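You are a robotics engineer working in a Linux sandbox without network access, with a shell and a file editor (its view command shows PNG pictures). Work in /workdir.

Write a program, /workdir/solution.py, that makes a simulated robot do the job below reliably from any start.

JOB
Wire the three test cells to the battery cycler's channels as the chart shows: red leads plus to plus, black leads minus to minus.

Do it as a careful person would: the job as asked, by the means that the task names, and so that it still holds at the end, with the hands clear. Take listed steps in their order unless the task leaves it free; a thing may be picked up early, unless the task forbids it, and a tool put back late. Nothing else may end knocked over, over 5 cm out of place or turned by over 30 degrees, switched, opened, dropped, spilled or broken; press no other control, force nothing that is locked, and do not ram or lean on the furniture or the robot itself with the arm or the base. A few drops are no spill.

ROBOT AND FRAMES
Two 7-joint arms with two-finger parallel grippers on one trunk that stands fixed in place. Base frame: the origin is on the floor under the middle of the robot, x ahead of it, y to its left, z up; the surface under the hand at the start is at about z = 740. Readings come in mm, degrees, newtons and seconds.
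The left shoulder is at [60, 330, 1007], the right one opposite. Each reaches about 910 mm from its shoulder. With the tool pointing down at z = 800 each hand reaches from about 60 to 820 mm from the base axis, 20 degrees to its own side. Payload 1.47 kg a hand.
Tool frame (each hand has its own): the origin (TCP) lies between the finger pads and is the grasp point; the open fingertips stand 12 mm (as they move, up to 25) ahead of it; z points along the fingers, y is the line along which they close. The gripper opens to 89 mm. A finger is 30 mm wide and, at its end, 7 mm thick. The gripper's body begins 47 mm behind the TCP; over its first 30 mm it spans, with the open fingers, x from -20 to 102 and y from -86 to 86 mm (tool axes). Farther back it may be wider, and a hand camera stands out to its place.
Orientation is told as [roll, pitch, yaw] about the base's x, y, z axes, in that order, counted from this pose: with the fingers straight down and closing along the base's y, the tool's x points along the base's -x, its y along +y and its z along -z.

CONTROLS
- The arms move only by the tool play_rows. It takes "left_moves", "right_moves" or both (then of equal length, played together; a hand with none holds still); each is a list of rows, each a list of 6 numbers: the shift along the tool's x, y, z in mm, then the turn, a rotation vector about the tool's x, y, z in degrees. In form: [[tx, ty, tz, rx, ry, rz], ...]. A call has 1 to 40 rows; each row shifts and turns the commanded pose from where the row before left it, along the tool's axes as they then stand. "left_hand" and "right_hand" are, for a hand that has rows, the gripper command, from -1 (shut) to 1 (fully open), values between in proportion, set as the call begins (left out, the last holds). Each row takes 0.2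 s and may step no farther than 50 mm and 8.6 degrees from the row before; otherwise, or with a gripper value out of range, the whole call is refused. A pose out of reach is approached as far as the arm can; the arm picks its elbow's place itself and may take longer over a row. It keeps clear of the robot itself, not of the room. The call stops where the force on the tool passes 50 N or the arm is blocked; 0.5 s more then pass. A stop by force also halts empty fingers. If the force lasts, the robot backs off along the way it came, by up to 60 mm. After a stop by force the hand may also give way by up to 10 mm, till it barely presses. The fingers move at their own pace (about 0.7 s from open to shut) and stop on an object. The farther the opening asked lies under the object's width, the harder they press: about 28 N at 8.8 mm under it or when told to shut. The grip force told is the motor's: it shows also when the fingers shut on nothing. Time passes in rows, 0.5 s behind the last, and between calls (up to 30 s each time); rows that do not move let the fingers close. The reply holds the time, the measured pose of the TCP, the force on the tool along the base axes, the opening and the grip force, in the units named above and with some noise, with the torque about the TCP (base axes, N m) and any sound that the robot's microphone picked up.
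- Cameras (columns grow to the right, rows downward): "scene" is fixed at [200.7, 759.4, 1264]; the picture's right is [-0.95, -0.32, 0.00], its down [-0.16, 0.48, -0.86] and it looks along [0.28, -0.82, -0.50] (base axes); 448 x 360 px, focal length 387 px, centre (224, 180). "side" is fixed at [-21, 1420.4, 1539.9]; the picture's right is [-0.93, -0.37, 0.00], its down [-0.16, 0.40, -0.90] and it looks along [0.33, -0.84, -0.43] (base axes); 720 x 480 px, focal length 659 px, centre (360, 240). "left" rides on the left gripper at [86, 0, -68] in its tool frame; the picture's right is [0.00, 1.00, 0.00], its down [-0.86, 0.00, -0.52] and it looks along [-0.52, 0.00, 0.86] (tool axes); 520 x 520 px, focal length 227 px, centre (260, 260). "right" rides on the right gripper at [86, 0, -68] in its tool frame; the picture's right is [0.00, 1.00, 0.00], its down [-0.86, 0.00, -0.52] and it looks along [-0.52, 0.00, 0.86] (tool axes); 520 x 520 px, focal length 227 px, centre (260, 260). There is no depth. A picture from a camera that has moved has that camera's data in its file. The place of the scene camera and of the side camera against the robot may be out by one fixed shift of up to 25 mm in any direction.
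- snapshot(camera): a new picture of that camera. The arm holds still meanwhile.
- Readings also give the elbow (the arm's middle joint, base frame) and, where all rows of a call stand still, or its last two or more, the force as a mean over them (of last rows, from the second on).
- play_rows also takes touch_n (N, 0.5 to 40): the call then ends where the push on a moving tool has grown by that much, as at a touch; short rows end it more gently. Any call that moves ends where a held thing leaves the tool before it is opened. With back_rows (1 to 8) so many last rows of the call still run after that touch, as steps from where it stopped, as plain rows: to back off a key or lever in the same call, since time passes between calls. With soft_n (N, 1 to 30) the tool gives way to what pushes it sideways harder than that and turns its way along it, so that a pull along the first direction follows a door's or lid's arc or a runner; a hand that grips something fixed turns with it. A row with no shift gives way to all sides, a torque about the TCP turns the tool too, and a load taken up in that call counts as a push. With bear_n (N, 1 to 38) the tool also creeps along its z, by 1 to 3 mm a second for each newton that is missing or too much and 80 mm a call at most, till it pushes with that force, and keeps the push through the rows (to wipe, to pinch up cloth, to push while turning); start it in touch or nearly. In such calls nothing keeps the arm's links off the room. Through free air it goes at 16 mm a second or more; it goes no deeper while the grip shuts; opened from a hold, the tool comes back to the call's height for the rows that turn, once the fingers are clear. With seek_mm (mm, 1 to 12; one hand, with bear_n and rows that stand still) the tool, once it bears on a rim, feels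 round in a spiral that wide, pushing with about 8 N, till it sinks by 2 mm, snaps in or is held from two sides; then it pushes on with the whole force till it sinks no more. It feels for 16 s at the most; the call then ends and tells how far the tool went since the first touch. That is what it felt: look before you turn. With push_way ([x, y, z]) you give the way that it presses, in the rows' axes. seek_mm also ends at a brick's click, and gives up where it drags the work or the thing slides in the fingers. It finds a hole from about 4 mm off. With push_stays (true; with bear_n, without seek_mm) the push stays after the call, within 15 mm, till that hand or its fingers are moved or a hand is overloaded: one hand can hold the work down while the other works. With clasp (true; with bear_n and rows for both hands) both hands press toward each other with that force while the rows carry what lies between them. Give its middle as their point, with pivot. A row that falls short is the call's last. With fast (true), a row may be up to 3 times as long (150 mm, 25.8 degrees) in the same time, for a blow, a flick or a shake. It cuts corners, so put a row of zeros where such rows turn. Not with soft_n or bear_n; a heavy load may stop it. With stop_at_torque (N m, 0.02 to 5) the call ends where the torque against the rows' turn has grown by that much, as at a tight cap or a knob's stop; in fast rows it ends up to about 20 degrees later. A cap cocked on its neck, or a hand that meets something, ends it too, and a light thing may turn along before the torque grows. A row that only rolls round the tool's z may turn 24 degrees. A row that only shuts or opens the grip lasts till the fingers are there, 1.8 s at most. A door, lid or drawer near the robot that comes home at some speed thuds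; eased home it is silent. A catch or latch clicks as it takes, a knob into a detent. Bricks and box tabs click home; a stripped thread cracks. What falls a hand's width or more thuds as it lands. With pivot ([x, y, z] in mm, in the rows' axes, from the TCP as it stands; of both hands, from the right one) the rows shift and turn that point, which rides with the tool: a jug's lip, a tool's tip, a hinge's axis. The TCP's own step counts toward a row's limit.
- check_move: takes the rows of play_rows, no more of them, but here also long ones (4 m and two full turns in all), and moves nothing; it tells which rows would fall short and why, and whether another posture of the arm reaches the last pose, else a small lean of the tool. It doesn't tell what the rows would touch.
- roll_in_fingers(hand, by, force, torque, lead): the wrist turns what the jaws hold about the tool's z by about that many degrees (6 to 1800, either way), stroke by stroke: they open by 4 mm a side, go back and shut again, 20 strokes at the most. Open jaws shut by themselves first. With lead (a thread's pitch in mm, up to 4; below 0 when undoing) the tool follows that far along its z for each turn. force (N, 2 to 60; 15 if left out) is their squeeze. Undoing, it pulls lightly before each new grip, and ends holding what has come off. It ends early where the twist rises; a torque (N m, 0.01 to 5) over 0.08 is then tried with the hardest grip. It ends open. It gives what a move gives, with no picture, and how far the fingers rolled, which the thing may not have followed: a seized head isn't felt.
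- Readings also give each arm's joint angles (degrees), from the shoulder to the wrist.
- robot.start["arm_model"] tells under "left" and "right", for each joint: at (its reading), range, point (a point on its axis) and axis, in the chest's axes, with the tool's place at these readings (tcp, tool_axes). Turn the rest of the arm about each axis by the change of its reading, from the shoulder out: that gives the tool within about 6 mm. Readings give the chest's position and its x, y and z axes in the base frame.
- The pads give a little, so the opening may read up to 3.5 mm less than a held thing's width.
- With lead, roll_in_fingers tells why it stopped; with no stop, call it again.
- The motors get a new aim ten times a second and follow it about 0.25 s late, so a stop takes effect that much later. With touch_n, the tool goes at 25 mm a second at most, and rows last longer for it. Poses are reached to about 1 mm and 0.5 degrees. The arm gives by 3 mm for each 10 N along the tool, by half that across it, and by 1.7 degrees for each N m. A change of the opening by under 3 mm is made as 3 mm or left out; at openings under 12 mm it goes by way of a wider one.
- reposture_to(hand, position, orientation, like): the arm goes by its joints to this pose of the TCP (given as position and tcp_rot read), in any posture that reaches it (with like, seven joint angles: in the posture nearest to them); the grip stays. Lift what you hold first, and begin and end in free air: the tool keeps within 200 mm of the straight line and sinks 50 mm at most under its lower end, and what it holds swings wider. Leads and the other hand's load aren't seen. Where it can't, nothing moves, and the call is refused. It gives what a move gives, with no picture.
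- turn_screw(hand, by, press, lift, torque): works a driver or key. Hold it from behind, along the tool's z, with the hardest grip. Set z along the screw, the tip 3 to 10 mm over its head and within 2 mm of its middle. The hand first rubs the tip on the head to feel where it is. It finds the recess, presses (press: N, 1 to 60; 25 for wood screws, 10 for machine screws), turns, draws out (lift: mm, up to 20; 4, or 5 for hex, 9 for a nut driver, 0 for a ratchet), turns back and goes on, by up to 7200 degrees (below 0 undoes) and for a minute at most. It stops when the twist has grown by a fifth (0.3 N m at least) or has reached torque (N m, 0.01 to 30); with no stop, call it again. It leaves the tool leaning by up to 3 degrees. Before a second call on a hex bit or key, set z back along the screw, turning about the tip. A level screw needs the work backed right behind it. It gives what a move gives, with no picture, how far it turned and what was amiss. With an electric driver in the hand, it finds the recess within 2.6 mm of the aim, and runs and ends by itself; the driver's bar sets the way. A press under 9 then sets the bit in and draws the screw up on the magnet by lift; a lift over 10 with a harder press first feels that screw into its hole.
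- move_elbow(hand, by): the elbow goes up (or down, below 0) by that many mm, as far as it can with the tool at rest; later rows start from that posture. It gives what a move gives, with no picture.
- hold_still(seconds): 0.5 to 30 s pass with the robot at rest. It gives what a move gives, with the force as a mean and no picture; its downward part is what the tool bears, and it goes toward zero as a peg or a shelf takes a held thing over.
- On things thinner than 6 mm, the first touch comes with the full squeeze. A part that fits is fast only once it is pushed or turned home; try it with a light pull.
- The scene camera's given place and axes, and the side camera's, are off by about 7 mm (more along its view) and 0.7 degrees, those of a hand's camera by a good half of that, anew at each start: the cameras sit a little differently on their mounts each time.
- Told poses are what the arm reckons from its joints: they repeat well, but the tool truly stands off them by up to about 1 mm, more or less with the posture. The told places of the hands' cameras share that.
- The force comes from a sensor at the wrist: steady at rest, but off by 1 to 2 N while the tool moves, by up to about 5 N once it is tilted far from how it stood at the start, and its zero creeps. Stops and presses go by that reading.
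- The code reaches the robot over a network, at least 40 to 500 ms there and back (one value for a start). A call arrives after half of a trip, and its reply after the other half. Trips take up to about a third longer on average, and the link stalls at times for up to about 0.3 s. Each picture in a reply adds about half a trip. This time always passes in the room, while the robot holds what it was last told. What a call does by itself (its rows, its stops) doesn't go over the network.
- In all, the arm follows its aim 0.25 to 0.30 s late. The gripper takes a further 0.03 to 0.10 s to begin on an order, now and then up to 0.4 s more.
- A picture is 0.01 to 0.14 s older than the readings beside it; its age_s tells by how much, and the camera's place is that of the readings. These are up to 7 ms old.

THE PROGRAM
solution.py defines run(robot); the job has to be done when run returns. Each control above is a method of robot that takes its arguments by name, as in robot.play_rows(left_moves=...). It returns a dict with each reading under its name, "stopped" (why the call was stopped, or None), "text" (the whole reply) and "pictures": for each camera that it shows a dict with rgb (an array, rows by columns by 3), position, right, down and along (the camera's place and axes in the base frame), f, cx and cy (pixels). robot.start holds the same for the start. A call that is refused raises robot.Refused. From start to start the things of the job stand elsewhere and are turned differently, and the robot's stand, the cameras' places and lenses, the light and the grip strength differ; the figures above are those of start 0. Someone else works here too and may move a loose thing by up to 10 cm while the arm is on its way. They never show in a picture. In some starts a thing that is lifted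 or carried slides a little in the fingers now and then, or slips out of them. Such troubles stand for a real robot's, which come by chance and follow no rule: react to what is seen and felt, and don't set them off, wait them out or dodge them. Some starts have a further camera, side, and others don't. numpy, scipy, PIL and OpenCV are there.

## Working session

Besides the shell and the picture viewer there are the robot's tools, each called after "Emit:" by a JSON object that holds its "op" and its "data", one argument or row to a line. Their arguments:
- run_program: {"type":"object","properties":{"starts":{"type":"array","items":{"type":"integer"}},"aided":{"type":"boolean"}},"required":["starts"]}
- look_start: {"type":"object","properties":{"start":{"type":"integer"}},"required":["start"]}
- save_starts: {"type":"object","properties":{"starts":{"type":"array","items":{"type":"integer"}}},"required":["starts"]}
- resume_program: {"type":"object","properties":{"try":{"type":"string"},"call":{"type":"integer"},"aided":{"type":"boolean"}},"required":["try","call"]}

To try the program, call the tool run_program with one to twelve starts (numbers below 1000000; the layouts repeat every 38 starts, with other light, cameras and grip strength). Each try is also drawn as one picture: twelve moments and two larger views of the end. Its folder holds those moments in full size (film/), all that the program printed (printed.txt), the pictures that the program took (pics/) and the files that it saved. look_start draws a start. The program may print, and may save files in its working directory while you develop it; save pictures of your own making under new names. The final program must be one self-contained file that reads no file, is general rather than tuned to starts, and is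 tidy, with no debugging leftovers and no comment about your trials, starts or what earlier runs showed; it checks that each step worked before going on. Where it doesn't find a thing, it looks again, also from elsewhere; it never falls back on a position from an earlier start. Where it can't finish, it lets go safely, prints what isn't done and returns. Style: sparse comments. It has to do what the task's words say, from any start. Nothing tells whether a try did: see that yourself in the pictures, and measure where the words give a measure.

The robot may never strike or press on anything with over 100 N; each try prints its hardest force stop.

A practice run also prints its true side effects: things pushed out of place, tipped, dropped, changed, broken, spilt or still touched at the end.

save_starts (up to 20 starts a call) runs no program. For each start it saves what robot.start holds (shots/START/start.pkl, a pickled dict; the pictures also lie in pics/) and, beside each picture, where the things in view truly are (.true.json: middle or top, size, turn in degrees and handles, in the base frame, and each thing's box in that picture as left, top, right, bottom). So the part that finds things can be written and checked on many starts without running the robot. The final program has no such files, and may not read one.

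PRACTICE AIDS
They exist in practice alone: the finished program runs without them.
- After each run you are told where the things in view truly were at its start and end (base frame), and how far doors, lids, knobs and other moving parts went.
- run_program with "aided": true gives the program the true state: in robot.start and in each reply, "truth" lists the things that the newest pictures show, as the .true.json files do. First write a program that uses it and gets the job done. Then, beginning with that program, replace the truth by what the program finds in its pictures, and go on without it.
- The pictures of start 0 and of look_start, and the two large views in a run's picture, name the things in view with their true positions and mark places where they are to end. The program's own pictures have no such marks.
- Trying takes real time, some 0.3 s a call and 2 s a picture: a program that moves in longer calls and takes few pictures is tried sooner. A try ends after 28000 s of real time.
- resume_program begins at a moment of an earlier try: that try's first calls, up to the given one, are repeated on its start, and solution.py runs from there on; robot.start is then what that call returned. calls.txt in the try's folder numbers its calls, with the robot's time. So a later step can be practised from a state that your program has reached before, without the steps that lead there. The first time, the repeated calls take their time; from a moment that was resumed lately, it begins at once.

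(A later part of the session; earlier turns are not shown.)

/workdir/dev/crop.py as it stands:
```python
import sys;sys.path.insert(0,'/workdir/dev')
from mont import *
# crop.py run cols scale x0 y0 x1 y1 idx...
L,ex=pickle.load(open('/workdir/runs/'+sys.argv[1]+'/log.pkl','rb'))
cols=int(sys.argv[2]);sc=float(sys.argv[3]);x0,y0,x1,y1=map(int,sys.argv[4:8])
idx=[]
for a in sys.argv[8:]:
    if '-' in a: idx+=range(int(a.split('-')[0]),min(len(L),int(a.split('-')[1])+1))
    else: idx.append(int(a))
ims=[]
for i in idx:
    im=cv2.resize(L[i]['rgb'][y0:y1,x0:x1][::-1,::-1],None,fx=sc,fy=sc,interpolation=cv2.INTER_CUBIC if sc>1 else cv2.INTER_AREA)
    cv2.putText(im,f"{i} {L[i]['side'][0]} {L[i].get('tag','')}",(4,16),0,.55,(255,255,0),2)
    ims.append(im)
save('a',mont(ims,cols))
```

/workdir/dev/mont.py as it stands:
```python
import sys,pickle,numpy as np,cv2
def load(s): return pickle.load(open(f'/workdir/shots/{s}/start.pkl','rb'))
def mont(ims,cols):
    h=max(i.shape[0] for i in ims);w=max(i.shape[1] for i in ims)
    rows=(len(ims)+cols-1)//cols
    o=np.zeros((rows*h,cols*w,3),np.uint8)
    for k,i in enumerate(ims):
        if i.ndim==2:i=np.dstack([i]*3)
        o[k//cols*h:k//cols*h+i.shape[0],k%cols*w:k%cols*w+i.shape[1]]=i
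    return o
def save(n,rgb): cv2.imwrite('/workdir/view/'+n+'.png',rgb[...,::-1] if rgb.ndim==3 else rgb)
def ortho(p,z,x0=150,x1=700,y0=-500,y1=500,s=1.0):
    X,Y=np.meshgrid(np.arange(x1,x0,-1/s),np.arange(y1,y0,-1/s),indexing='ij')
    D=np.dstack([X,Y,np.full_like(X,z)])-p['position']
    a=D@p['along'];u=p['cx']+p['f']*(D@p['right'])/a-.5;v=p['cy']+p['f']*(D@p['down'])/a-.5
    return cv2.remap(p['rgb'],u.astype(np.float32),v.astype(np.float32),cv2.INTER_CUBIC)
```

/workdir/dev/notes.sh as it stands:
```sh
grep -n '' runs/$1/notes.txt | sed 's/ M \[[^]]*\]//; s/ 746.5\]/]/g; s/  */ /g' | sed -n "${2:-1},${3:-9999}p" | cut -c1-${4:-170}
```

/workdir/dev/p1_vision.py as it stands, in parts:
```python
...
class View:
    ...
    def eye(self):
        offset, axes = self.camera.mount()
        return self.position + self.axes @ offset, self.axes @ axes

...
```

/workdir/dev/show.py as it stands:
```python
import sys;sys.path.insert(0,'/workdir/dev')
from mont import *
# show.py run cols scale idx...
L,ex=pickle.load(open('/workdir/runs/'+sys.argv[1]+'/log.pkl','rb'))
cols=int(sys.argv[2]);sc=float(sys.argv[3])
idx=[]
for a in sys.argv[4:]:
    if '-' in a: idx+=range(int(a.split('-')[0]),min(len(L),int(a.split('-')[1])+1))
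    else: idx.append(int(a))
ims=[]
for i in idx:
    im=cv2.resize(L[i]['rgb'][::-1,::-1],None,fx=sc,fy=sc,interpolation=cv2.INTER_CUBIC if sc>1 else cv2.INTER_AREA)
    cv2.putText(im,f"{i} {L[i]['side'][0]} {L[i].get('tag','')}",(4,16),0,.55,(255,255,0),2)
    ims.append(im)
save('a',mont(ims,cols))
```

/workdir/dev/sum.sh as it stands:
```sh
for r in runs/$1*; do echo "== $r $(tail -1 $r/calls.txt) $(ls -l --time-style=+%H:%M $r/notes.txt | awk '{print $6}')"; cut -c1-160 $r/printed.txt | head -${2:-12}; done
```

Emit:
{"op": "run_program", "data": {
  "starts": [0,1,2,3,4,5],
  "aided": true
}}

```text
start 0: the program ran to its end; ended at 619 s after 448 calls; force stops 0; side effects: none; picture: runs/014_start0/film.png
truly, at the start (base frame, mm): red test lead middle [278.0, 346.0, 743.0]; red banana plug middle [424.0, 319.0, 746.0], turned -111.0 degrees; red banana plug middle [405.0, 270.0, 746.0], turned -111.0 degrees; black test lead middle [343.0, 180.0, 743.0]; black banana plug middle [483.0, 229.0, 746.0], turned -81.0 degrees; black banana plug middle [492.0, 177.0, 746.0], turned -81.0 degrees; red test lead middle [338.0, 53.0, 743.0]; red banana plug middle [476.0, 109.0, 746.0], turned -78.0 degrees; red banana plug middle [487.0, 58.0, 746.0], turned -78.0 degrees; black test lead middle [365.0, -38.0, 743.0]; black banana plug middle [513.0, -20.0, 746.0], turned -93.0 degrees; black banana plug middle [510.0, -72.0, 746.0], turned -93.0 degrees; red test lead middle [341.0, -258.0, 743.0]; red banana plug middle [455.0, -164.0, 746.0], turned -61.0 degrees; red banana plug middle [481.0, -209.0, 746.0], turned -61.0 degrees; black test lead middle [375.0, -362.0, 743.0]
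truly, at the end (base frame, mm): red test lead middle [412.0, 211.0, 764.0]; red banana plug middle [555.0, 283.0, 790.0], turned -86.0 degrees; red banana plug middle [551.0, 141.0, 790.0], turned -89.0 degrees; black test lead middle [415.0, 181.0, 762.0]; black banana plug middle [557.0, 245.0, 790.0], turned -86.0 degrees; black banana plug middle [552.0, 103.0, 790.0], turned -89.0 degrees; red test lead middle [476.0, 171.0, 781.0]; red banana plug middle [555.0, -11.0, 790.0], turned -89.0 degrees; red banana plug middle [550.0, 359.0, 790.0], turned -86.0 degrees; black test lead middle [460.0, 133.0, 776.0]; black banana plug middle [556.0, -49.0, 790.0], turned -89.0 degrees; black banana plug middle [552.0, 321.0, 790.0], turned -86.0 degrees; red test lead middle [429.0, -198.0, 764.0]; red banana plug middle [557.0, -87.0, 790.0], turned -89.0 degrees; red banana plug middle [570.0, -300.0, 790.0], turned -90.0 degrees; black test lead middle [429.0, -234.0, 765.0]
All three cells are wired.
shifts 5 seeks 0 pics 54

start 1: the program ran to its end; ended at 581 s after 484 calls; force stops 0; side effects: none; picture: runs/014_start1/film.png
truly, at the start (base frame, mm): red test lead middle [295.0, 219.0, 743.0]; red banana plug middle [430.0, 281.0, 746.0], turned -76.0 degrees; red banana plug middle [443.0, 230.0, 746.0], turned -76.0 degrees; black test lead middle [279.0, 105.0, 743.0]; black banana plug middle [421.0, 150.0, 746.0], turned -82.0 degrees; black banana plug middle [428.0, 98.0, 746.0], turned -82.0 degrees; red test lead middle [304.0, -31.0, 743.0]; red banana plug middle [440.0, 18.0, 746.0], turned -82.0 degrees; red banana plug middle [455.0, -24.0, 747.0], turned -81.0 degrees; black test lead middle [324.0, -61.0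, 744.0]; black banana plug middle [476.0, -75.0, 746.0], turned -106.0 degrees; black banana plug middle [455.0, -124.0, 746.0], turned -101.0 degrees; red test lead middle [356.0, -271.0, 743.0]; red banana plug middle [492.0, -211.0, 746.0], turned -76.0 degrees; red banana plug middle [504.0, -262.0, 746.0], turned -76.0 degrees; black test lead middle [351.0, -370.0, 743.0]
truly, at the end (base frame, mm): red test lead middle [435.0, 169.0, 766.0]; red banana plug middle [563.0, 93.0, 790.0], turned -93.0 degrees; red banana plug middle [570.0, 228.0, 790.0], turned -90.0 degrees; black test lead middle [427.0, 139.0, 760.0]; black banana plug middle [570.0, 190.0, 790.0], turned -90.0 degrees; black banana plug middle [561.0, 55.0, 790.0], turned -93.0 degrees; red test lead middle [458.0, 125.0, 772.0]; red banana plug middle [569.0, 304.0, 790.0], turned -90.0 degrees; red banana plug middle [556.0, -58.0, 790.0], turned -93.0 degrees; black test lead middle [469.0, 88.0, 777.0]; black banana plug middle [554.0, -96.0, 790.0], turned -93.0 degrees; black banana plug middle [569.0, 266.0, 790.0], turned -90.0 degrees; red test lead middle [425.0, -237.0, 764.0]; red banana plug middle [553.0, -135.0, 790.0], turned -93.0 degrees; red banana plug middle [566.0, -344.0, 790.0], turned -94.0 degrees; black test lead middle [422.0, -277.0, 765.0]
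All three cells are wired.
shifts 6 seeks 0 pics 59

start 2: the program ran to its end; ended at 1015 s after 1515 calls; force stops 0; side effects: none; picture: runs/014_start2/film.png
truly, at the start (base frame, mm): red test lead middle [368.0, 336.0, 743.0]; red banana plug middle [483.0, 430.0, 746.0], turned -61.0 degrees; red banana plug middle [509.0, 384.0, 746.0], turned -61.0 degrees; black test lead middle [401.0, 249.0, 743.0]; black banana plug middle [535.0, 312.0, 746.0], turned -75.0 degrees; black banana plug middle [549.0, 262.0, 746.0], turned -75.0 degrees; red test lead middle [376.0, 73.0, 743.0]; red banana plug middle [484.0, 175.0, 746.0], turned -54.0 degrees; red banana plug middle [501.0, 146.0, 746.0], turned -54.0 degrees; black test lead middle [383.0, 36.0, 745.0]; black banana plug middle [534.0, 57.0, 746.0], turned -90.0 degrees; black banana plug middle [524.0, 6.0, 746.0], turned -94.0 degrees; red test lead middle [414.0, -45.0, 743.0]; red banana plug middle [562.0, -47.0, 746.0], turned -101.0 degrees; red banana plug middle [552.0, -98.0, 746.0], turned -101.0 degrees; black test lead middle [341.0, -195.0, 743.0]
truly, at the end (base frame, mm): red test lead middle [458.0, 316.0, 762.0]; red banana plug middle [594.0, 385.0, 790.0], turned -95.0 degrees; red banana plug middle [600.0, 243.0, 790.0], turned -90.0 degrees; black test lead middle [457.0, 278.0, 760.0]; black banana plug middle [591.0, 347.0, 790.0], turned -95.0 degrees; black banana plug middle [600.0, 205.0, 790.0], turned -90.0 degrees; red test lead middle [507.0, 277.0, 779.0]; red banana plug middle [600.0, 91.0, 790.0], turned -90.0 degrees; red banana plug middle [601.0, 460.0, 790.0], turned -95.0 degrees; black test lead middle [504.0, 239.0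, 776.0]; black banana plug middle [600.0, 53.0, 790.0], turned -90.0 degrees; black banana plug middle [598.0, 423.0, 790.0], turned -95.0 degrees; red test lead middle [467.0, -79.0, 764.0]; red banana plug middle [600.0, 15.0, 790.0], turned -90.0 degrees; red banana plug middle [606.0, -186.0, 790.0], turned -99.0 degrees; black test lead middle [463.0, -118.0, 765.0]
Trouble with cell A +: a red plug couldn't be got clear of the cords.
Trouble with cell A +: a red plug couldn't be got clear of the cords.
All three cells are wired.
shifts 19 seeks 0 pics 76

start 3: the program ran to its end; ended at 1702 s after 1088 calls; force stops 0; side effects: none; picture: runs/014_start3/film.png
truly, at the start (base frame, mm): red test lead middle [335.0, 283.0, 743.0]; red banana plug middle [482.0, 265.0, 746.0], turned -107.0 degrees; red banana plug middle [467.0, 216.0, 746.0], turned -107.0 degrees; black test lead middle [347.0, 86.0, 743.0]; black banana plug middle [489.0, 130.0, 746.0], turned -83.0 degrees; black banana plug middle [496.0, 79.0, 746.0], turned -83.0 degrees; red test lead middle [404.0, -5.0, 743.0]; red banana plug middle [549.0, 32.0, 746.0], turned -82.0 degrees; red banana plug middle [551.0, -20.0, 746.0], turned -86.0 degrees; black test lead middle [362.0, -78.0, 743.0]; black banana plug middle [504.0, -95.0, 746.0], turned -104.0 degrees; black banana plug middle [500.0, -144.0, 746.0], turned -107.0 degrees; red test lead middle [410.0, -260.0, 745.0]; red banana plug middle [544.0, -195.0, 746.0], turned -66.0 degrees; red banana plug middle [555.0, -239.0, 747.0], turned -71.0 degrees; black test lead middle [382.0, -255.0, 743.0]
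truly, at the end (base frame, mm): red test lead middle [459.0, 150.0, 761.0]; red banana plug middle [600.0, 231.0, 790.0], turned -90.0 degrees; red banana plug middle [595.0, 82.0, 790.0], turned -84.0 degrees; black test lead middle [461.0, 114.0, 760.0]; black banana plug middle [600.0, 193.0, 790.0], turned -90.0 degrees; black banana plug middle [599.0, 45.0, 790.0], turned -84.0 degrees; red test lead middle [513.0, 36.0, 771.0]; red banana plug middle [611.0, -69.0, 790.0], turned -84.0 degrees; red banana plug middle [565.0, -3.0, 750.0], turned 78.0 degrees; black test lead middle [514.0, 77.0, 778.0]; black banana plug middle [614.0, -106.0, 790.0], turned -85.0 degrees; black banana plug middle [600.0, 269.0, 790.0], turned -90.0 degrees; red test lead middle [502.0, -247.0, 763.0]; red banana plug middle [626.0, -341.0, 790.0], turned -95.0 degrees; red banana plug middle [618.0, -145.0, 790.0], turned -84.0 degrees; black test lead middle [485.0, -282.0, 764.0]
Trouble with cell A +: a red lead caught on something.
Trouble with cell A +: a red lead caught on something.
Trouble with cell A +: a red lead caught on something.
Trouble with CH 4 +: CH 4 + wasn't where it had been.
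Trouble with CH 4 -: a plug didn't go home in CH 4 -.
Trouble with cell A +: a red lead caught on something.
Trouble with cell A +: a red lead caught on something.
Trouble with cell A +: a red lead caught on something.
The plug has come out of cell B -.
The plug has come out of CH 3 -.
The plug has come out of CH 1 -.
Trouble with cell B -: a black plug wasn't found.
Trouble with CH 1 -: a black plug wasn't found.
Trouble with CH 3 -: a black plug wasn't found.
Trouble with cell B -: a black plug wasn't found.
Trouble with CH 1 -: a black plug wasn't found.
Trouble with CH 3 -: a black plug wasn't found.
Not done: no plug in cell A +, CH 3 -, cell B -, CH 1 -.
shifts 3 seeks 1 pics 252

start 4: the program ran to its end; ended at 1166 s after 1097 calls; force stops 0; side effects: none; picture: runs/014_start4/film.png
truly, at the start (base frame, mm): red test lead middle [330.0, 295.0, 743.0]; red banana plug middle [475.0, 265.0, 746.0], turned -112.0 degrees; red banana plug middle [456.0, 217.0, 746.0], turned -112.0 degrees; black test lead middle [345.0, 54.0, 743.0]; black banana plug middle [490.0, 87.0, 746.0], turned -87.0 degrees; black banana plug middle [493.0, 35.0, 746.0], turned -87.0 degrees; red test lead middle [329.0, -103.0, 743.0]; red banana plug middle [450.0, -17.0, 746.0], turned -65.0 degrees; red banana plug middle [473.0, -64.0, 746.0], turned -65.0 degrees; black test lead middle [298.0, -188.0, 744.0]; black banana plug middle [402.0, -107.0, 747.0], turned -73.0 degrees; black banana plug middle [449.0, -133.0, 746.0], turned -64.0 degrees; red test lead middle [344.0, -244.0, 744.0]; red banana plug middle [465.0, -240.0, 746.0], turned -113.0 degrees; red banana plug middle [504.0, -272.0, 746.0], turned -99.0 degrees; black test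 lead middle [309.0, -419.0, 743.0]
truly, at the end (base frame, mm): red test lead middle [466.0, 118.0, 763.0]; red banana plug middle [622.0, 167.0, 790.0], turned -77.0 degrees; red banana plug middle [587.0, 43.0, 790.0], turned -93.0 degrees; black test lead middle [470.0, 79.0, 761.0]; black banana plug middle [630.0, 130.0, 790.0], turned -77.0 degrees; black banana plug middle [585.0, 5.0, 790.0], turned -93.0 degrees; red test lead middle [487.0, 62.0, 772.0]; red banana plug middle [580.0, -109.0, 790.0], turned 87.0 degrees; red banana plug middle [605.0, 240.0, 790.0], turned -77.0 degrees; black test lead middle [484.0, 27.0, 771.0]; black banana plug middle [613.0, 204.0, 790.0], turned -77.0 degrees; black banana plug middle [578.0, -147.0, 790.0], turned -93.0 degrees; red test lead middle [430.0, -282.0, 764.0]; red banana plug middle [576.0, -185.0, 790.0], turned -93.0 degrees; red banana plug middle [549.0, -403.0, 790.0], turned -92.0 degrees; black test lead middle [427.0, -324.0, 765.0]
The plug has come out of cell B -.
Trouble with cell B -: a black plug wasn't found.
Trouble with cell B -: a black plug can't be reached.
Trouble with cell B -: a black plug can't be reached.
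Trouble with cell B -: a black plug can't be reached.
Not done: no plug in cell B -.
shifts 16 seeks 0 pics 139

start 5: the program ran to its end; ended at 489 s after 284 calls; force stops 0; side effects: none; picture: runs/014_start5/film.png
truly, at the start (base frame, mm): red test lead middle [415.0, 289.0, 743.0]; red banana plug middle [562.0, 269.0, 746.0], turned -108.0 degrees; red banana plug middle [546.0, 220.0, 746.0], turned -108.0 degrees; black test lead middle [440.0, 86.0, 743.0]; black banana plug middle [577.0, 142.0, 746.0], turned -78.0 degrees; black banana plug middle [588.0, 91.0, 746.0], turned -78.0 degrees; red test lead middle [418.0, 7.0, 743.0]; red banana plug middle [563.0, 42.0, 746.0], turned -86.0 degrees; red banana plug middle [566.0, -10.0, 746.0], turned -86.0 degrees; black test lead middle [427.0, -88.0, 743.0]; black banana plug middle [576.0, -87.0, 746.0], turned -100.0 degrees; black banana plug middle [567.0, -138.0, 746.0], turned -100.0 degrees; red test lead middle [365.0, -201.0, 743.0]; red banana plug middle [512.0, -186.0, 746.0], turned -94.0 degrees; red banana plug middle [509.0, -238.0, 746.0], turned -94.0 degrees; black test lead middle [424.0, -433.0, 743.0]
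truly, at the end (base frame, mm): red test lead middle [509.0, 158.0, 764.0]; red banana plug middle [662.0, 223.0, 790.0], turned -78.0 degrees; red banana plug middle [636.0, 88.0, 790.0], turned -92.0 degrees; black test lead middle [513.0, 126.0, 763.0]; black banana plug middle [669.0, 186.0, 790.0], turned -78.0 degrees; black banana plug middle [635.0, 51.0, 790.0], turned -92.0 degrees; red test lead middle [556.0, 115.0, 779.0]; red banana plug middle [630.0, -63.0, 790.0], turned -93.0 degrees; red banana plug middle [646.0, 298.0, 790.0], turned -78.0 degrees; black test lead middle [546.0, 78.0, 775.0]; black banana plug middle [629.0, -101.0, 790.0], turned -93.0 degrees; black banana plug middle [654.0, 260.0, 790.0], turned -78.0 degrees; red test lead middle [492.0, -230.0, 764.0]; red banana plug middle [627.0, -139.0, 790.0], turned -92.0 degrees; red banana plug middle [627.0, -346.0, 790.0], turned -106.0 degrees; black test lead middle [486.0, -264.0, 765.0]
All three cells are wired.
shifts 0 seeks 0 pics 49
```

```bash
cd /workdir; sh dev/sum.sh 014
```

```text
== runs/014_start0 448 619.2 s play_rows 03:15
All three cells are wired.
shifts 5 seeks 0 pics 54
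== runs/014_start1 484 580.6 s play_rows 03:15
All three cells are wired.
shifts 6 seeks 0 pics 59
== runs/014_start2 1515 1014.7 s play_rows 03:27
Trouble with cell A +: a red plug couldn't be got clear of the cords.
Trouble with cell A +: a red plug couldn't be got clear of the cords.
All three cells are wired.
shifts 19 seeks 0 pics 76
== runs/014_start3 1088 1702.1 s play_rows 03:49
Trouble with cell A +: a red lead caught on something.
Trouble with cell A +: a red lead caught on something.
Trouble with cell A +: a red lead caught on something.
Trouble with CH 4 +: CH 4 + wasn't where it had been.
Trouble with CH 4 -: a plug didn't go home in CH 4 -.
Trouble with cell A +: a red lead caught on something.
Trouble with cell A +: a red lead caught on something.
Trouble with cell A +: a red lead caught on something.
The plug has come out of cell B -.
The plug has come out of CH 3 -.
The plug has come out of CH 1 -.
Trouble with cell B -: a black plug wasn't found.
== runs/014_start4 1097 1165.8 s play_rows 03:30
The plug has come out of cell B -.
Trouble with cell B -: a black plug wasn't found.
Trouble with cell B -: a black plug can't be reached.
Trouble with cell B -: a black plug can't be reached.
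Trouble with cell B -: a black plug can't be reached.
Not done: no plug in cell B -.
shifts 16 seeks 0 pics 139
== runs/014_start5 284 489.3 s play_rows 03:11
All three cells are wired.
shifts 0 seeks 0 pics 49
```

```bash
cd /workdir; sh dev/notes.sh 014_start3 23 230 200 | grep -v ':home\|:down\|bore'
```

```text
23:[('A', '3'), ('B', '1'), ('D', '4')] [613.7 249.8 790. -0.2] [621. -48.5 790.1 5.6] [ 640.1 -322.3 789.5 -5.4] [ 0.8 -0.1 6.7 0.1 0.1 -0.2] [-4.4 4. 3.9 0.1 -0. -0.2]
24:===== black [501. -94.1] -> CH 3 - 83.8
25:[pic 22 right hover t=89]
26:at black [500.8 -93.7] -15.4 97.2 blocked 0.0 0.0
28:grip 96.6 r [497.0, -92.1, 766.6] [0.0, 0.1, -15.6] F [0.0, 0.1, -0.1] w 12.7 28.3
29:[pic 23 right plug_in t=107]
31:in 7.8 109.3 r [594.7, -107.8, 809.8] [0.0, 0.0, 5.8] F [-4.4, -1.1, -0.8] w 12.7 27.8
33:===== red [546.2 32.1] -> CH 3 + 114.0
34:[pic 24 right hover t=117]
35:at red [545.4 31.8] 7.7 100.0 blocked 0.0 0.0
37:grip 123.3 r [541.4, 30.6, 765.9] [0.0, 0.3, 7.5] F [0.0, 0.9, 0.0] w 12.7 27.8
38:[pic 25 right plug_in t=135]
40:in 7.8 137.5 r [590.7, -69.7, 809.6] [-0.2, 0.3, 5.4] F [-3.8, -1.2, -0.8] w 12.7 27.5
43:===== black [491.6 77. ] -> CH 1 - 143.5
44:[pic 26 left hover t=151]
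45:at black [492.4 78.6] 7.8 99.8 blocked 0.0 0.0
47:grip 157.7 l [488.1, 77.9, 766.1] [0.1, 0.0, 7.6] F [0.3, 0.2, -0.2] w 12.7 28.3
48:[pic 27 left plug_in t=168]
50:in 7.6 170.6 l [579.1, 42.5, 809.5] [0.2, 0.1, 5.6] F [-3.7, 0.5, -0.7] w 12.7 27.8
53:===== black [486. 129.6] -> cell B - 176.2
54:[pic 28 left hover t=179]
55:at black [494. 139.3] 19.3 99.7 blocked 0.0 0.0
57:grip 185.7 l [490.1, 137.5, 766.2] [0.0, 0.0, 19.3] F [0.3, 0.1, 0.1] w 12.7 28.0
58:[pic 29 left plug_in t=198]
60:in 7.2 199.7 l [579.8, 192.9, 809.9] [0.0, 0.1, 0.0] F [-2.5, -0.9, -1.2] w 12.7 27.4
63:===== red [464.5 216.8] -> CH 1 + 205.3
64:[pic 30 left hover t=208]
65:at red [463.6 216.8] -17.3 99.9 blocked 0.0 0.0
67:grip 214.0 l [459.1, 218.0, 765.5] [0.1, 0.0, -2.3] F [0.4, 0.3, 0.0] w 12.7 27.8
68:[pic 31 left plug_in t=228]
70:in 6.9 230.4 l [574.1, 80.2, 809.0] [-0.1, 0.2, 5.6] F [-3.5, 0.6, -0.4] w 12.7 27.7
73:===== red [479.3 266.3] -> cell B + 236.0
74:[pic 32 left hover t=239]
75:at red [491.8 271. ] 39.4 99.9 blocked 0.0 0.0
77:grip 245.9 l [488.2, 268.7, 766.1] [-0.1, 0.1, 39.1] F [0.5, 0.2, 0.0] w 12.7 27.9
78:[pic 33 left plug_in t=257]
80:in 8.0 258.7 l [580.4, 231.0, 809.7] [0.1, 0.4, -0.3] F [-2.0, -0.6, -1.1] w 12.7 27.7
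83:===== red [547.2 -19.6] -> cell A + 264.5
84:[pic 34 left hover t=268]
85:at red [555.3 -26.5] 27.3 99.1 blocked 0.0 0.0
87:grip 274.3 l [552.0, -28.0, 766.0] [0.1, 0.0, 27.5] F [0.4, 0.2, 0.4] w 12.7 27.9
88:carry stop 291.9 l [554.2, 296.4, 849.9] [0.3, 0.2, 1.3] F [0.3, -0.1, 0.1] w 12.7 28.1 left hand out of reach, approached as far as the arm can: row 9 (row 9: joint 3, 7 at its end (1 is at the sh
89:TROUBLE a red lead caught on something
90:===== red [555.3 -26.5] -> cell A + 313.1
91:[pic 35 left hover t=315]
92:at red [554.5 -25.9] 12.8 99.7 blocked 0.0 0.0
94:grip 321.5 l [550.6, -27.1, 766.3] [0.0, 0.0, 13.0] F [0.4, 0.2, 0.5] w 12.7 27.8
95:carry stop 339.0 l [554.7, 293.0, 849.5] [0.4, 0.1, 0.9] F [0.3, -0.1, 0.2] w 12.7 27.9 left hand out of reach, approached as far as the arm can: row 9 (row 9: joint 3, 7 at its end (1 is at the sh
96:TROUBLE a red lead caught on something
97:===== red [554.5 -25.9] -> cell A + 360.2
98:[pic 36 left hover t=362]
99:at red [555.6 -24.1] 5.2 99.5 blocked 0.0 0.0
101:grip 368.9 l [552.4, -24.4, 766.2] [0.0, 0.1, 5.1] F [0.3, 0.2, 0.5] w 12.7 27.9
102:carry stop 386.2 l [556.1, 292.9, 850.1] [0.7, -0.3, 0.2] F [0.1, -0.4, 0.3] w 12.7 27.7 left hand out of reach, approached as far as the arm can: row 9 (row 9: joint 3, 7 at its end (1 is at the 
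103:TROUBLE a red lead caught on something
104:===== black [ 499.8 -338.9 ] -> cell D - 406.6
105:[pic 37 right hover t=414]
106:at black [ 500.6 -339.9 ] -24.8 95.2 blocked 0.0 0.0
108:grip 420.3 r [497.0, -338.5, 766.1] [0.3, 0.3, -24.8] F [0.0, 0.2, 0.1] w 12.7 27.8
109:[pic 38 right plug_in t=432]
111:in 7.1 433.7 r [603.6, -376.1, 809.1] [0.0, 0.0, -5.1] F [-4.8, 0.7, -0.8] w 12.7 28.0
113:===== red [ 542.9 -195.7 ] -> cell D + 438.3
114:[pic 39 right hover t=441]
115:moved black [ 523. -291.6 ] [ 549.4 -280.1 ] -14.0 100.0
116:moved black [ 496.8 -142.3 ] [ 532.9 -178.2 ] -12.2 68.0
117:at red [ 541.6 -199.1 ] 27.7 98.7 blocked 104.4 116.4
118:SHIFT red [ 541.6 -199.1 ] 27.7 hold [ 520.4 -210.3 ] 27.7 20.0 True 0.0 goal [ 447.9 -229.7 ] -15.7 75.4
120:held 447.6 r [519.6, -210.4, 766.1] [-0.1, 0.2, 27.6] F [0.4, 0.0, 0.3] w 12.7 27.9
121:drawn 452.1 r [447.2, -229.8, 769.5] [0.0, 0.0, 11.8] F [0.7, 0.4, 0.0] w 12.7 28.3
122:[pic 40 right hover t=458]
123:at red [ 476.2 -216.6 ] 18.4 99.5 blocked 0.0 0.0
125:grip 464.1 r [472.0, -217.9, 766.2] [0.1, 0.1, 18.7] F [0.3, 0.3, 0.4] w 12.7 28.0
126:[pic 41 right plug_in t=478]
128:in 7.5 480.2 r [606.9, -338.0, 809.5] [0.2, 0.0, -5.3] F [-4.3, 0.9, 0.0] w 12.7 28.3
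131:===== black [ 534.8 -177. ] -> cell A - 486.0
132:[pic 42 left hover t=495]
133:at black [ 534.2 -176.4 ] -8.8 99.7 blocked 0.0 0.0
135:grip 502.2 l [530.7, -176.1, 766.4] [-0.1, 0.1, -8.8] F [-0.3, 0.6, 2.5] w 12.7 28.0
136:[pic 43 left plug_in t=528]
138:in 7.5 529.9 l [580.7, 268.9, 810.1] [-0.1, 0.2, -0.3] F [-5.1, 0.5, 2.6] w 12.7 28.1
140:===== red [ 562.8 -226.5 ] -> CH 4 + 534.8
141:[pic 44 right hover t=541]
142:at red [ 564.1 -226.3 ] 42.2 99.8 blocked 0.0 0.0
144:grip 547.5 r [560.8, -229.3, 766.5] [0.1, 0.2, 42.2] F [0.3, 0.4, 0.1] w 12.7 28.1
145:[pic 45 right plug_in t=558]
146:[pic 46 right find_boxes t=577]
147:[pic 47 left face_view t=584]
148:[pic 48 left face_view t=587]
149:[pic 49 right face_view t=594]
150:TROUBLE CH 4 + wasn't where it had been
151:===== red [ 564.1 -226.3 ] -> CH 4 + 595.8
152:[pic 50 right hover t=599]
153:moved black [ 563.5 -271.2 ] [ 598.4 -259.5 ] 24.2 98.0
154:at red [ 568.1 -224.5 ] 52.5 99.1 blocked 0.0 0.0
156:grip 606.9 r [565.1, -228.1, 765.8] [-0.1, -0.4, 52.3] F [0.4, 0.3, 0.2] w 12.7 28.3
157:[pic 51 right plug_in t=618]
159:in 7.0 619.8 r [597.6, -145.7, 809.5] [-0.2, 0.0, 5.8] F [-3.5, -0.9, 0.5] w 12.7 27.8
161:===== black [ 598.4 -259.5 ] -> CH 4 - 624.4
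162:[pic 52 right hover t=627]
163:at black [ 614.3 -253.2 ] 13.2 84.5 blocked 0.0 0.0
164:SHIFT black [ 614.3 -253.2 ] 13.2 hold [ 600.6 -256.4 ] 13.2 20.0 True 0.0 goal [ 560.6 -256.4 ] -1.2 16.0
166:held 633.4 r [600.2, -255.6, 766.7] [0.4, 0.0, 13.1] F [0.4, 0.6, 0.0] w 12.7 27.9
167:drawn 636.5 r [560.2, -255.7, 769.9] [0.4, 0.0, 12.1] F [0.6, 0.4, 0.3] w 12.7 28.3
168:[pic 53 right hover t=642]
169:at black [ 574.8 -250.9 ] 11.6 87.7 blocked 0.0 0.0
171:grip 648.1 r [570.9, -251.5, 766.3] [-0.1, 0.0, 11.6] F [0.6, 0.3, 0.3] w 12.7 27.9
172:[pic 54 right plug_in t=658]
174:in 2.6 660.6 r [597.6, -183.2, 810.9] [-0.1, 0.1, 5.6] F [0.2, 0.3, 0.6] w 12.7 27.5 stopped in row 6 (right hand): the force on the tool changed by as much as was asked; the commanded pose now li
175:SEEK 7.2 670.5 r [603.5, -182.9, 813.9] [0.1, 3.5, 5.2] F [-0.4, 0.6, 0.0] w 12.7 28.1 the right tool went since the first touch: [5.7, 0.2, 2.9] stopped in row 2 (right hand): it sank and bears a
176:[pic 55 right plug_in t=676]
177:TROUBLE a plug didn't go home in CH 4 -
178:===== black [ 574.8 -250.9 ] -> CH 4 - 678.6
179:[pic 56 right hover t=681]
180:[pic 57 right hover t=683]
181:moved black [ 574.8 -250.9 ] [ 595.9 -163.4 ] 31.5 92.2
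182:[pic 58 right hover t=686]
183:at black [ 596.1 -163.4 ] 31.4 89.8 blocked 457.8 520.0
184:SHIFT black [ 596.1 -163.4 ] 31.4 hold [ 575.6 -175.9 ] 31.4 20.0 True 3.4 goal [ 548.1 -223.5 ] -19.4 19.7
186:held 693.0 r [575.4, -176.5, 766.9] [0.1, 0.0, 31.4] F [-0.3, 0.2, 1.1] w 12.7 27.9
187:drawn 696.6 r [548.3, -224.0, 769.1] [0.1, 0.1, 12.0] F [0.1, 0.3, 0.1] w 12.7 27.9
188:[pic 59 right hover t=702]
189:at black [ 571.6 -218.9 ] 13.8 93.4 blocked 0.0 0.0
191:grip 708.3 r [567.9, -219.5, 766.6] [0.0, 0.1, 13.6] F [0.0, 0.2, 0.6] w 12.7 27.9
192:[pic 60 right plug_in t=717]
194:in 7.0 719.4 r [602.6, -182.9, 810.9] [0.0, 0.3, 5.4] F [-6.3, -1.3, 1.7] w 12.7 28.0
196:===== red [555.6 -24.1] -> cell A + 724.0
197:[pic 61 left hover t=733]
198:at red [561.1 -18.3] -7.9 99.7 blocked 0.0 0.0
200:grip 739.8 l [557.4, -17.9, 766.0] [0.1, 0.0, -7.6] F [0.6, 0.1, 0.4] w 12.7 28.2
201:carry stop 756.8 l [553.9, 291.9, 850.9] [0.7, -0.4, 0.0] F [0.5, -0.5, 0.0] w 12.7 27.5 left hand out of reach, approached as far as the arm can: row 9 (row 9: joint 3, 7 at its end (1 is at the 
202:TROUBLE a red lead caught on something
203:===== red [561.1 -18.3] -> cell A + 777.5
204:[pic 62 left hover t=780]
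205:at red [563.6 -14. ] -18.9 99.7 blocked 0.0 0.0
207:grip 787.9 l [560.1, -12.5, 767.4] [0.0, 0.3, -18.9] F [0.2, 0.1, 0.1] w 12.7 27.8
208:carry stop 804.4 l [556.9, 284.3, 851.6] [1.0, -0.2, -0.8] F [0.4, -0.3, -0.2] w 12.7 28.0 left hand out of reach, approached as far as the arm can: row 8 (row 8: joint 3, 7 at its end (1 is at th
209:TROUBLE a red lead caught on something
210:===== red [563.6 -14. ] -> cell A + 824.4
211:[pic 63 left hover t=827]
212:at red [562.6 -8.7] -27.5 99.8 blocked 0.0 0.0
214:grip 833.9 l [559.3, -5.8, 766.4] [0.5, 0.2, -27.4] F [0.6, 0.1, 0.3] w 12.7 27.5
215:carry stop 849.8 l [556.1, 255.4, 849.4] [1.0, 0.0, -4.0] F [0.6, -0.3, 0.2] w 12.7 27.8 left hand out of reach, approached as far as the arm can: row 7 (row 7: joint 3, 7 at its end (1 is at the 
216:TROUBLE a red lead caught on something
217:[pic 64 left face_view t=872]
218:[pic 65 left face_view t=876]
219:[pic 66 right face_view t=883]
220:===== black [552.3 192.7] -> cell B - 883.2
221:[pic 67 left hover t=889]
222:[pic 68 left hover t=893]
223:[pic 69 left hover t=896]
224:[pic 70 left hover t=898]
225:[pic 71 left hover t=902]
226:[pic 72 left search t=905]
227:[pic 73 left search t=908]
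228:[pic 74 left search t=911]
229:[pic 75 left search t=914]
230:[pic 76 left search t=919]
```

```bash
cd /workdir; grep 'out of reach' runs/014*/notes.txt | cut -c1-330 | head -20; python3 - <<'E'
import pickle,numpy as np
s=pickle.load(open('/workdir/shots/3/start.pkl','rb'))
for h in ('left','right'):
    m=s['arm_model'][h]
    print(h)
    for k,v in m.items(): print(k,v)
print(s['chest position'],s['chest axes'],s['left_elbow'],s['right_elbow'])
E
```

```text
runs/014_start3/notes.txt:carry stop 291.9 l [554.2, 296.4, 849.9] [0.3, 0.2, 1.3] F [0.3, -0.1, 0.1] M [-0.02, 0.04, 0.0] w 12.7 28.1 left hand out of reach, approached as far as the arm can: row 9 (row 9: joint 3, 7 at its end (1 is at the shoulder); short by 11.0 mm and 1.0 degrees
runs/014_start3/notes.txt:carry stop 339.0 l [554.7, 293.0, 849.5] [0.4, 0.1, 0.9] F [0.3, -0.1, 0.2] M [-0.03, 0.02, 0.01] w 12.7 27.9 left hand out of reach, approached as far as the arm can: row 9 (row 9: joint 3, 7 at its end (1 is at the shoulder); short by 14.0 mm and 1.0 degrees
runs/014_start3/notes.txt:carry stop 386.2 l [556.1, 292.9, 850.1] [0.7, -0.3, 0.2] F [0.1, -0.4, 0.3] M [0.0, 0.01, 0.01] w 12.7 27.7 left hand out of reach, approached as far as the arm can: row 9 (row 9: joint 3, 7 at its end (1 is at the shoulder); short by 14.0 mm and 1.0 degrees
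runs/014_start3/notes.txt:carry stop 756.8 l [553.9, 291.9, 850.9] [0.7, -0.4, 0.0] F [0.5, -0.5, 0.0] M [0.01, 0.05, 0.01] w 12.7 27.5 left hand out of reach, approached as far as the arm can: row 9 (row 9: joint 3, 7 at its end (1 is at the shoulder); short by 14.0 mm and 1.0 degrees
runs/014_start3/notes.txt:carry stop 804.4 l [556.9, 284.3, 851.6] [1.0, -0.2, -0.8] F [0.4, -0.3, -0.2] M [-0.03, 0.05, 0.01] w 12.7 28.0 left hand out of reach, approached as far as the arm can: row 8 (row 8: joint 3, 7 at its end (1 is at the shoulder); short by 22.0 mm and 1.0 degrees
runs/014_start3/notes.txt:carry stop 849.8 l [556.1, 255.4, 849.4] [1.0, 0.0, -4.0] F [0.6, -0.3, 0.2] M [-0.02, 0.07, 0.0] w 12.7 27.8 left hand out of reach, approached as far as the arm can: row 7 (row 7: joint 3, 7 at its end (1 is at the shoulder); short by 12.0 mm and 1.0 degrees
left
at [60.43, -25.08, -21.86, 115.88, -9.09, 87.59, -139.22]
range [[-175.0, 175.0], [-116.0, 118.0], [-175.0, 175.0], [-3.0, 181.0], [-175.0, 175.0], [-95.0, 178.0], [-175.0, 175.0]]
point [[60.0, 330.0, 0.0], [60.0, 330.0, 0.0], [-1.3, 438.0, 265.4], [37.5, 409.3, 286.0], [306.8, 192.7, 348.3], [306.8, 192.7, 348.3], [364.4, 143.0, 251.4]]
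axis [[0.0, 0.0, -1.0], [0.8697, 0.4935, 0.0], [0.2092, -0.3686, -0.9057], [0.6407, 0.7514, -0.1578], [-0.756, 0.6533, 0.0414], [0.6539, 0.7566, -0.0001], [-0.0005, 0.0005, 1.0]]
slides [False, False, False, False, False, False, False]
tcp [364.4, 142.9, 101.6]
tool_axes [[-1.0, 0.001, -0.0005], [0.001, 1.0, -0.0005], [0.0005, -0.0005, -1.0]]
right
at [62.26, -25.46, -23.06, 114.28, -9.71, 89.44, -138.71]
range [[-175.0, 175.0], [-116.0, 118.0], [-175.0, 175.0], [-3.0, 181.0], [-175.0, 175.0], [-95.0, 178.0], [-175.0, 175.0]]
point [[60.0, -330.0, 0.0], [60.0, -330.0, 0.0], [1.4, -441.5, 264.6], [39.9, -412.4, 285.3], [306.3, -195.5, 358.0], [306.3, -195.5, 358.0], [363.3, -145.4, 260.9]]
axis [[0.0, 0.0, 1.0], [-0.885, 0.4655, 0.0], [-0.2001, -0.3804, 0.9029], [-0.6496, 0.7414, 0.1684], [0.7509, 0.6604, -0.0108], [-0.6604, 0.7509, -0.0003], [-0.0006, -0.0009, -1.0]]
slides [False, False, False, False, False, False, False]
tcp [363.2, -145.5, 111.1]
tool_axes [[-1.0, -0.0008, 0.0006], [-0.0008, 1.0, -0.0009], [-0.0006, -0.0009, -1.0]]
[0.0, -0.1, 1007.0] [[1.0, 0.0, 0.0], [0.0, 1.0, 0.0], [0.0, 0.0, 1.0]] [37.0, 409.0, 1293.2] [39.9, -412.1, 1291.9]
```

```bash
cd /workdir; cat > dev/ik.py <<'E'
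import pickle,numpy as np
from scipy.spatial.transform import Rotation as R
from scipy.optimize import least_squares
np.set_printoptions(precision=0,suppress=True,linewidth=200)
s=pickle.load(open('/workdir/shots/3/start.pkl','rb'))
m={k:np.array(v) for k,v in s['arm_model']['left'].items()}
C=np.array(s['chest position'])
def fk(q):
    A=np.eye(3);t=np.zeros(3);el=None
    for i in range(7):
        Ri=R.from_rotvec(m['axis'][i]*(q[i]-m['at'][i]),degrees=True).as_matrix()
        t=t+A@(m['point'][i]-Ri@m['point'][i]);A=A@Ri
        if i==3: el=A@m['point'][3]+t+C
    return A@m['tcp']+t+C,A@m['tool_axes'].T,el
def T(yaw,pitch=0): return R.from_euler('xyz',[0,pitch,yaw],degrees=True).as_matrix()@np.diag([-1.,1,-1])
def ik(p,yaw,q0,j7=None):
    def f(q):
        P,A,_=fk(q)
        return np.r_[P-p,5*R.from_matrix(A@T(yaw).T).as_rotvec(degrees=True),0.002*(q-q0),[] if j7 is None else [q[6]-j7]]
    r=least_squares(f,q0,bounds=(m['range'][:,0],m['range'][:,1]))
    return r.x,np.abs(r.fun[:6]).max()
if __name__=='__main__':
    print(fk(m['at']))
    rng=np.random.default_rng(0)
    for p,yaw in (([560,307,810],0),([580,460,810],-5),([580,460,810],-16),([480,450,766],-25)):
        print(p,yaw)
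        out=[]
        for k in range(60):
            q,e=ik(np.array(p,float),yaw,rng.uniform(m['range'][:,0],m['range'][:,1]))
            if e<0.5: out.append(np.r_[q,fk(q)[2]])
        for o in sorted(out,key=lambda o:o[8])[::2]: print(o)
E
python3 dev/ik.py
```

```text
(array([ 364.,  143., 1109.]), array([[-1.,  0.,  0.],
       [ 0.,  1., -0.],
       [-0., -0., -1.]]), array([  38.,  409., 1293.]))
[560, 307, 810] 0
[  70.   90.  -97.  114.   87.   96.  136.  208.   72. 1014.]
[  71.   75.  -89.  115.   77.   83.  137.  202.   79. 1082.]
[  67.   51.  -74.  117.   58.   62.  145.  197.  131. 1181.]
[  62.   39.  -64.  118.   46.   53.  152.  198.  174. 1220.]
[  38.   67.  -72.   83. -115.  -76.  -38.  309.  199. 1105.]
[  37.   65.  -68.   82. -119.  -74.  -36.  308.  205. 1115.]
[  31.   56.  -54.   81. -133.  -67.  -29.  305.  231. 1143.]
[-155.  -52.  139.   79. -144.  -63.  -22.  305.  253. 1158.]
[-163.  -48.  154.   78. -158.  -59.  -13.  304.  279. 1169.]
[  23.   20.  -21.  121.   11.   41.  175.  202.  290. 1265.]
[  23.   20.  -21.  121.   11.   41.  175.  202.  290. 1265.]
[  -4.   19.    7.  121.   -3.   40. -175.  204.  334. 1267.]
[ -12.   48.   26.   78.  158.  -59.   18.  308.  358. 1169.]
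[ 155.  -56. -128.   80.  135.  -66.   33.  313.  403. 1146.]
[ -35.   75.   81.   84.  106.  -83.   47.  323.  450. 1076.]
[ 144.  -88.  -85.   85.   92.  -95.   49.  328.  457. 1024.]
[ 114.  -70.  -94.  115.  -73.   78. -133.  222.  560. 1105.]
[ 114.  -78.  -89.  115.  -79.   86. -132.  225.  570. 1067.]
[580, 460, 810] -5
[  48.   72.  -85.  107.   74.   80.  119.  285.  155. 1093.]
[-133.  -65.  100.  107.   68.   74.  121.  280.  166. 1122.]
[  47.   65.  -80.  107.   68.   74.  121.  280.  166. 1122.]
[-133.  -62.  102.  107.   66.   72.  122.  278.  172. 1133.]
[-134.  -58.  105.  108.   62.   68.  123.  274.  182. 1151.]
[-160.  -30.  143.  111.   24.   47.  145.  242.  299. 1241.]
[  16.   87.  -94.   68.  -91.  -95.  -57.  355.  299. 1026.]
[  15.   28.  -32.  112.   20.   46.  147.  239.  310. 1244.]
[   4.   26.  -19.  112.   12.   44.  153.  232.  336. 1250.]
[ 175.  -25.  170.  112.    6.   44.  157.  228.  353. 1252.]
[  -7.   25.   -7.  112.    4.   44.  158.  227.  358. 1252.]
[ -12.   55.   -6.   61. -175.  -65.  -22.  323.  389. 1133.]
[ -26.   25.   13.  112.   -8.   44.  167.  217.  395. 1251.]
[ -39.   27.   27.  112.  -17.   45.  173.  211.  422. 1246.]
[ -44.   28.   32.  112.  -21.   46.  175.  208.  433. 1244.]
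[ -34.   61.   45.   63.  139.  -70.    4.  309.  451. 1116.]
[ 142.  -65. -124.   65.  128.  -74.    9.  307.  465. 1104.]
[ -41.   69.   66.   66.  119.  -78.   13.  305.  477. 1090.]
[ -59.   36.   51.  110.  -36.   51. -175.  197.  481. 1224.]
[ 120.  -36. -129.  110.  -36.   51. -175.  196.  482. 1224.]
[ -64.   40.   57.  110.  -42.   54. -172.  192.  499. 1213.]
[ 106.  -58. -105.  108.  -62.   68. -161.  179.  563. 1149.]
[ 104.  -66.  -99.  107.  -69.   75. -159.  177.  579. 1119.]
[ 107. -105.  -72.  106. -100.  111. -156.  193.  589.  947.]
[580, 460, 810] -16
[  48.   85.  -94.  106.   84.   92.  106.  293.  147. 1035.]
[  48.   66.  -81.  107.   69.   75.  110.  281.  165. 1120.]
[  46.   58.  -75.  108.   62.   68.  112.  275.  182. 1151.]
[  33.   37.  -52.  110.   38.   52.  125.  253.  256. 1221.]
[   9.   64.  -54.   65. -130.  -73.  -57.  340.  329. 1107.]
[ 175.  -25.  170.  112.    6.   44.  146.  228.  353. 1252.]
[  -3.   56.  -25.   62. -158.  -66.  -43.  329.  367. 1129.]
[ -12.   55.   -6.   61. -175.  -65.  -33.  323.  389. 1133.]
[ -12.   55.   -6.   61. -175.  -65.  -33.  323.  389. 1133.]
[ -33.   26.   20.  112.  -12.   44.  158.  214.  408. 1249.]
[ 128.  -32. -138.  111.  -29.   48.  169.  202.  457. 1235.]
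[ -41.   70.   67.   66.  118.  -79.    2.  305.  478. 1088.]
[ 137.  -75. -105.   67.  110.  -83.    5.  304.  487. 1072.]
[ 136.  -84.  -91.   68.   96.  -92.    7.  305.  495. 1039.]
[ -72.   52.   70.  108.  -56.   63. -175.  183.  544. 1174.]
[ -72.   52.   70.  108.  -56.   63. -175.  183.  544. 1174.]
[ -74.   57.   74.  108.  -61.   68. -173.  180.  560. 1153.]
[ 112. -116.  -63.  107. -111.  122. -169.  206.  566.  900.]
[ -75.   61.   77.  107.  -65.   71. -171.  178.  570. 1137.]
[ -76.   69.   83.  107.  -71.   77. -169.  177.  585. 1108.]
[480, 450, 766] -25
[  62.   84.  -89.  129.   86.   85.   88.  243.   97. 1038.]
[-118.  -77.   94.  129.   82.   79.   89.  242.  103. 1070.]
[  60.  112. -100.  129.  102.  111.   90.  242.  117.  906.]
[  59.   59.  -79.  130.   72.   63.   92.  236.  135. 1147.]
[  33.   84.  -87.  108.  -95.  -86.  -99.  333.  215. 1033.]
[-147.  -95.   86.  108.  -87.  -95.  -99.  334.  215.  987.]
[-140.  -27.  126.  134.   39.   36.  111.  211.  258. 1253.]
[-150.  -22.  136.  135.   29.   33.  118.  203.  290. 1265.]
[   2.   16.  -17.  136.   10.   29.  132.  190.  341. 1275.]
[ 175.  -16.  170.  136.    6.   29.  135.  187.  351. 1275.]
[  -6.   16.  -10.  136.    5.   29.  135.  187.  352. 1275.]
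[ 169.  -15.  175.  136.    3.   29.  137.  185.  358. 1276.]
[ -12.   38.   -6.   99. -175.  -44.  -45.  275.  381. 1207.]
[ -60.   21.   43.  135.  -28.   32.  159.  161.  437. 1266.]
[  99.  -36. -116.  132.  -51.   43.  175.  135.  511. 1231.]
[ -58.   59.   67.  105.  117.  -62.    9.  239.  528. 1140.]
[ -61.   65.   73.  106.  111.  -68.   12.  236.  544. 1116.]
[ -90.   56.   77.  130.  -69.   60. -175.  109.  580. 1160.]
[ -91.   60.   79.  130.  -72.   64. -174.  105.  591. 1143.]
[  87.  -76.  -95.  129.  -81.   77. -171.   95.  617. 1076.]
[  86.  -92.  -88.  129.  -91.   93. -170.   93.  626.  997.]
```

```bash
cd /workdir; python3 dev/show.py 014_start3 3 0.95 45 53 54 55 64 65; cp view/a.png view/b.png;  python3 dev/crop.py 014_start3 5 3 210 240 310 420 41 45 51 54 60
```

```text
(no output)
```

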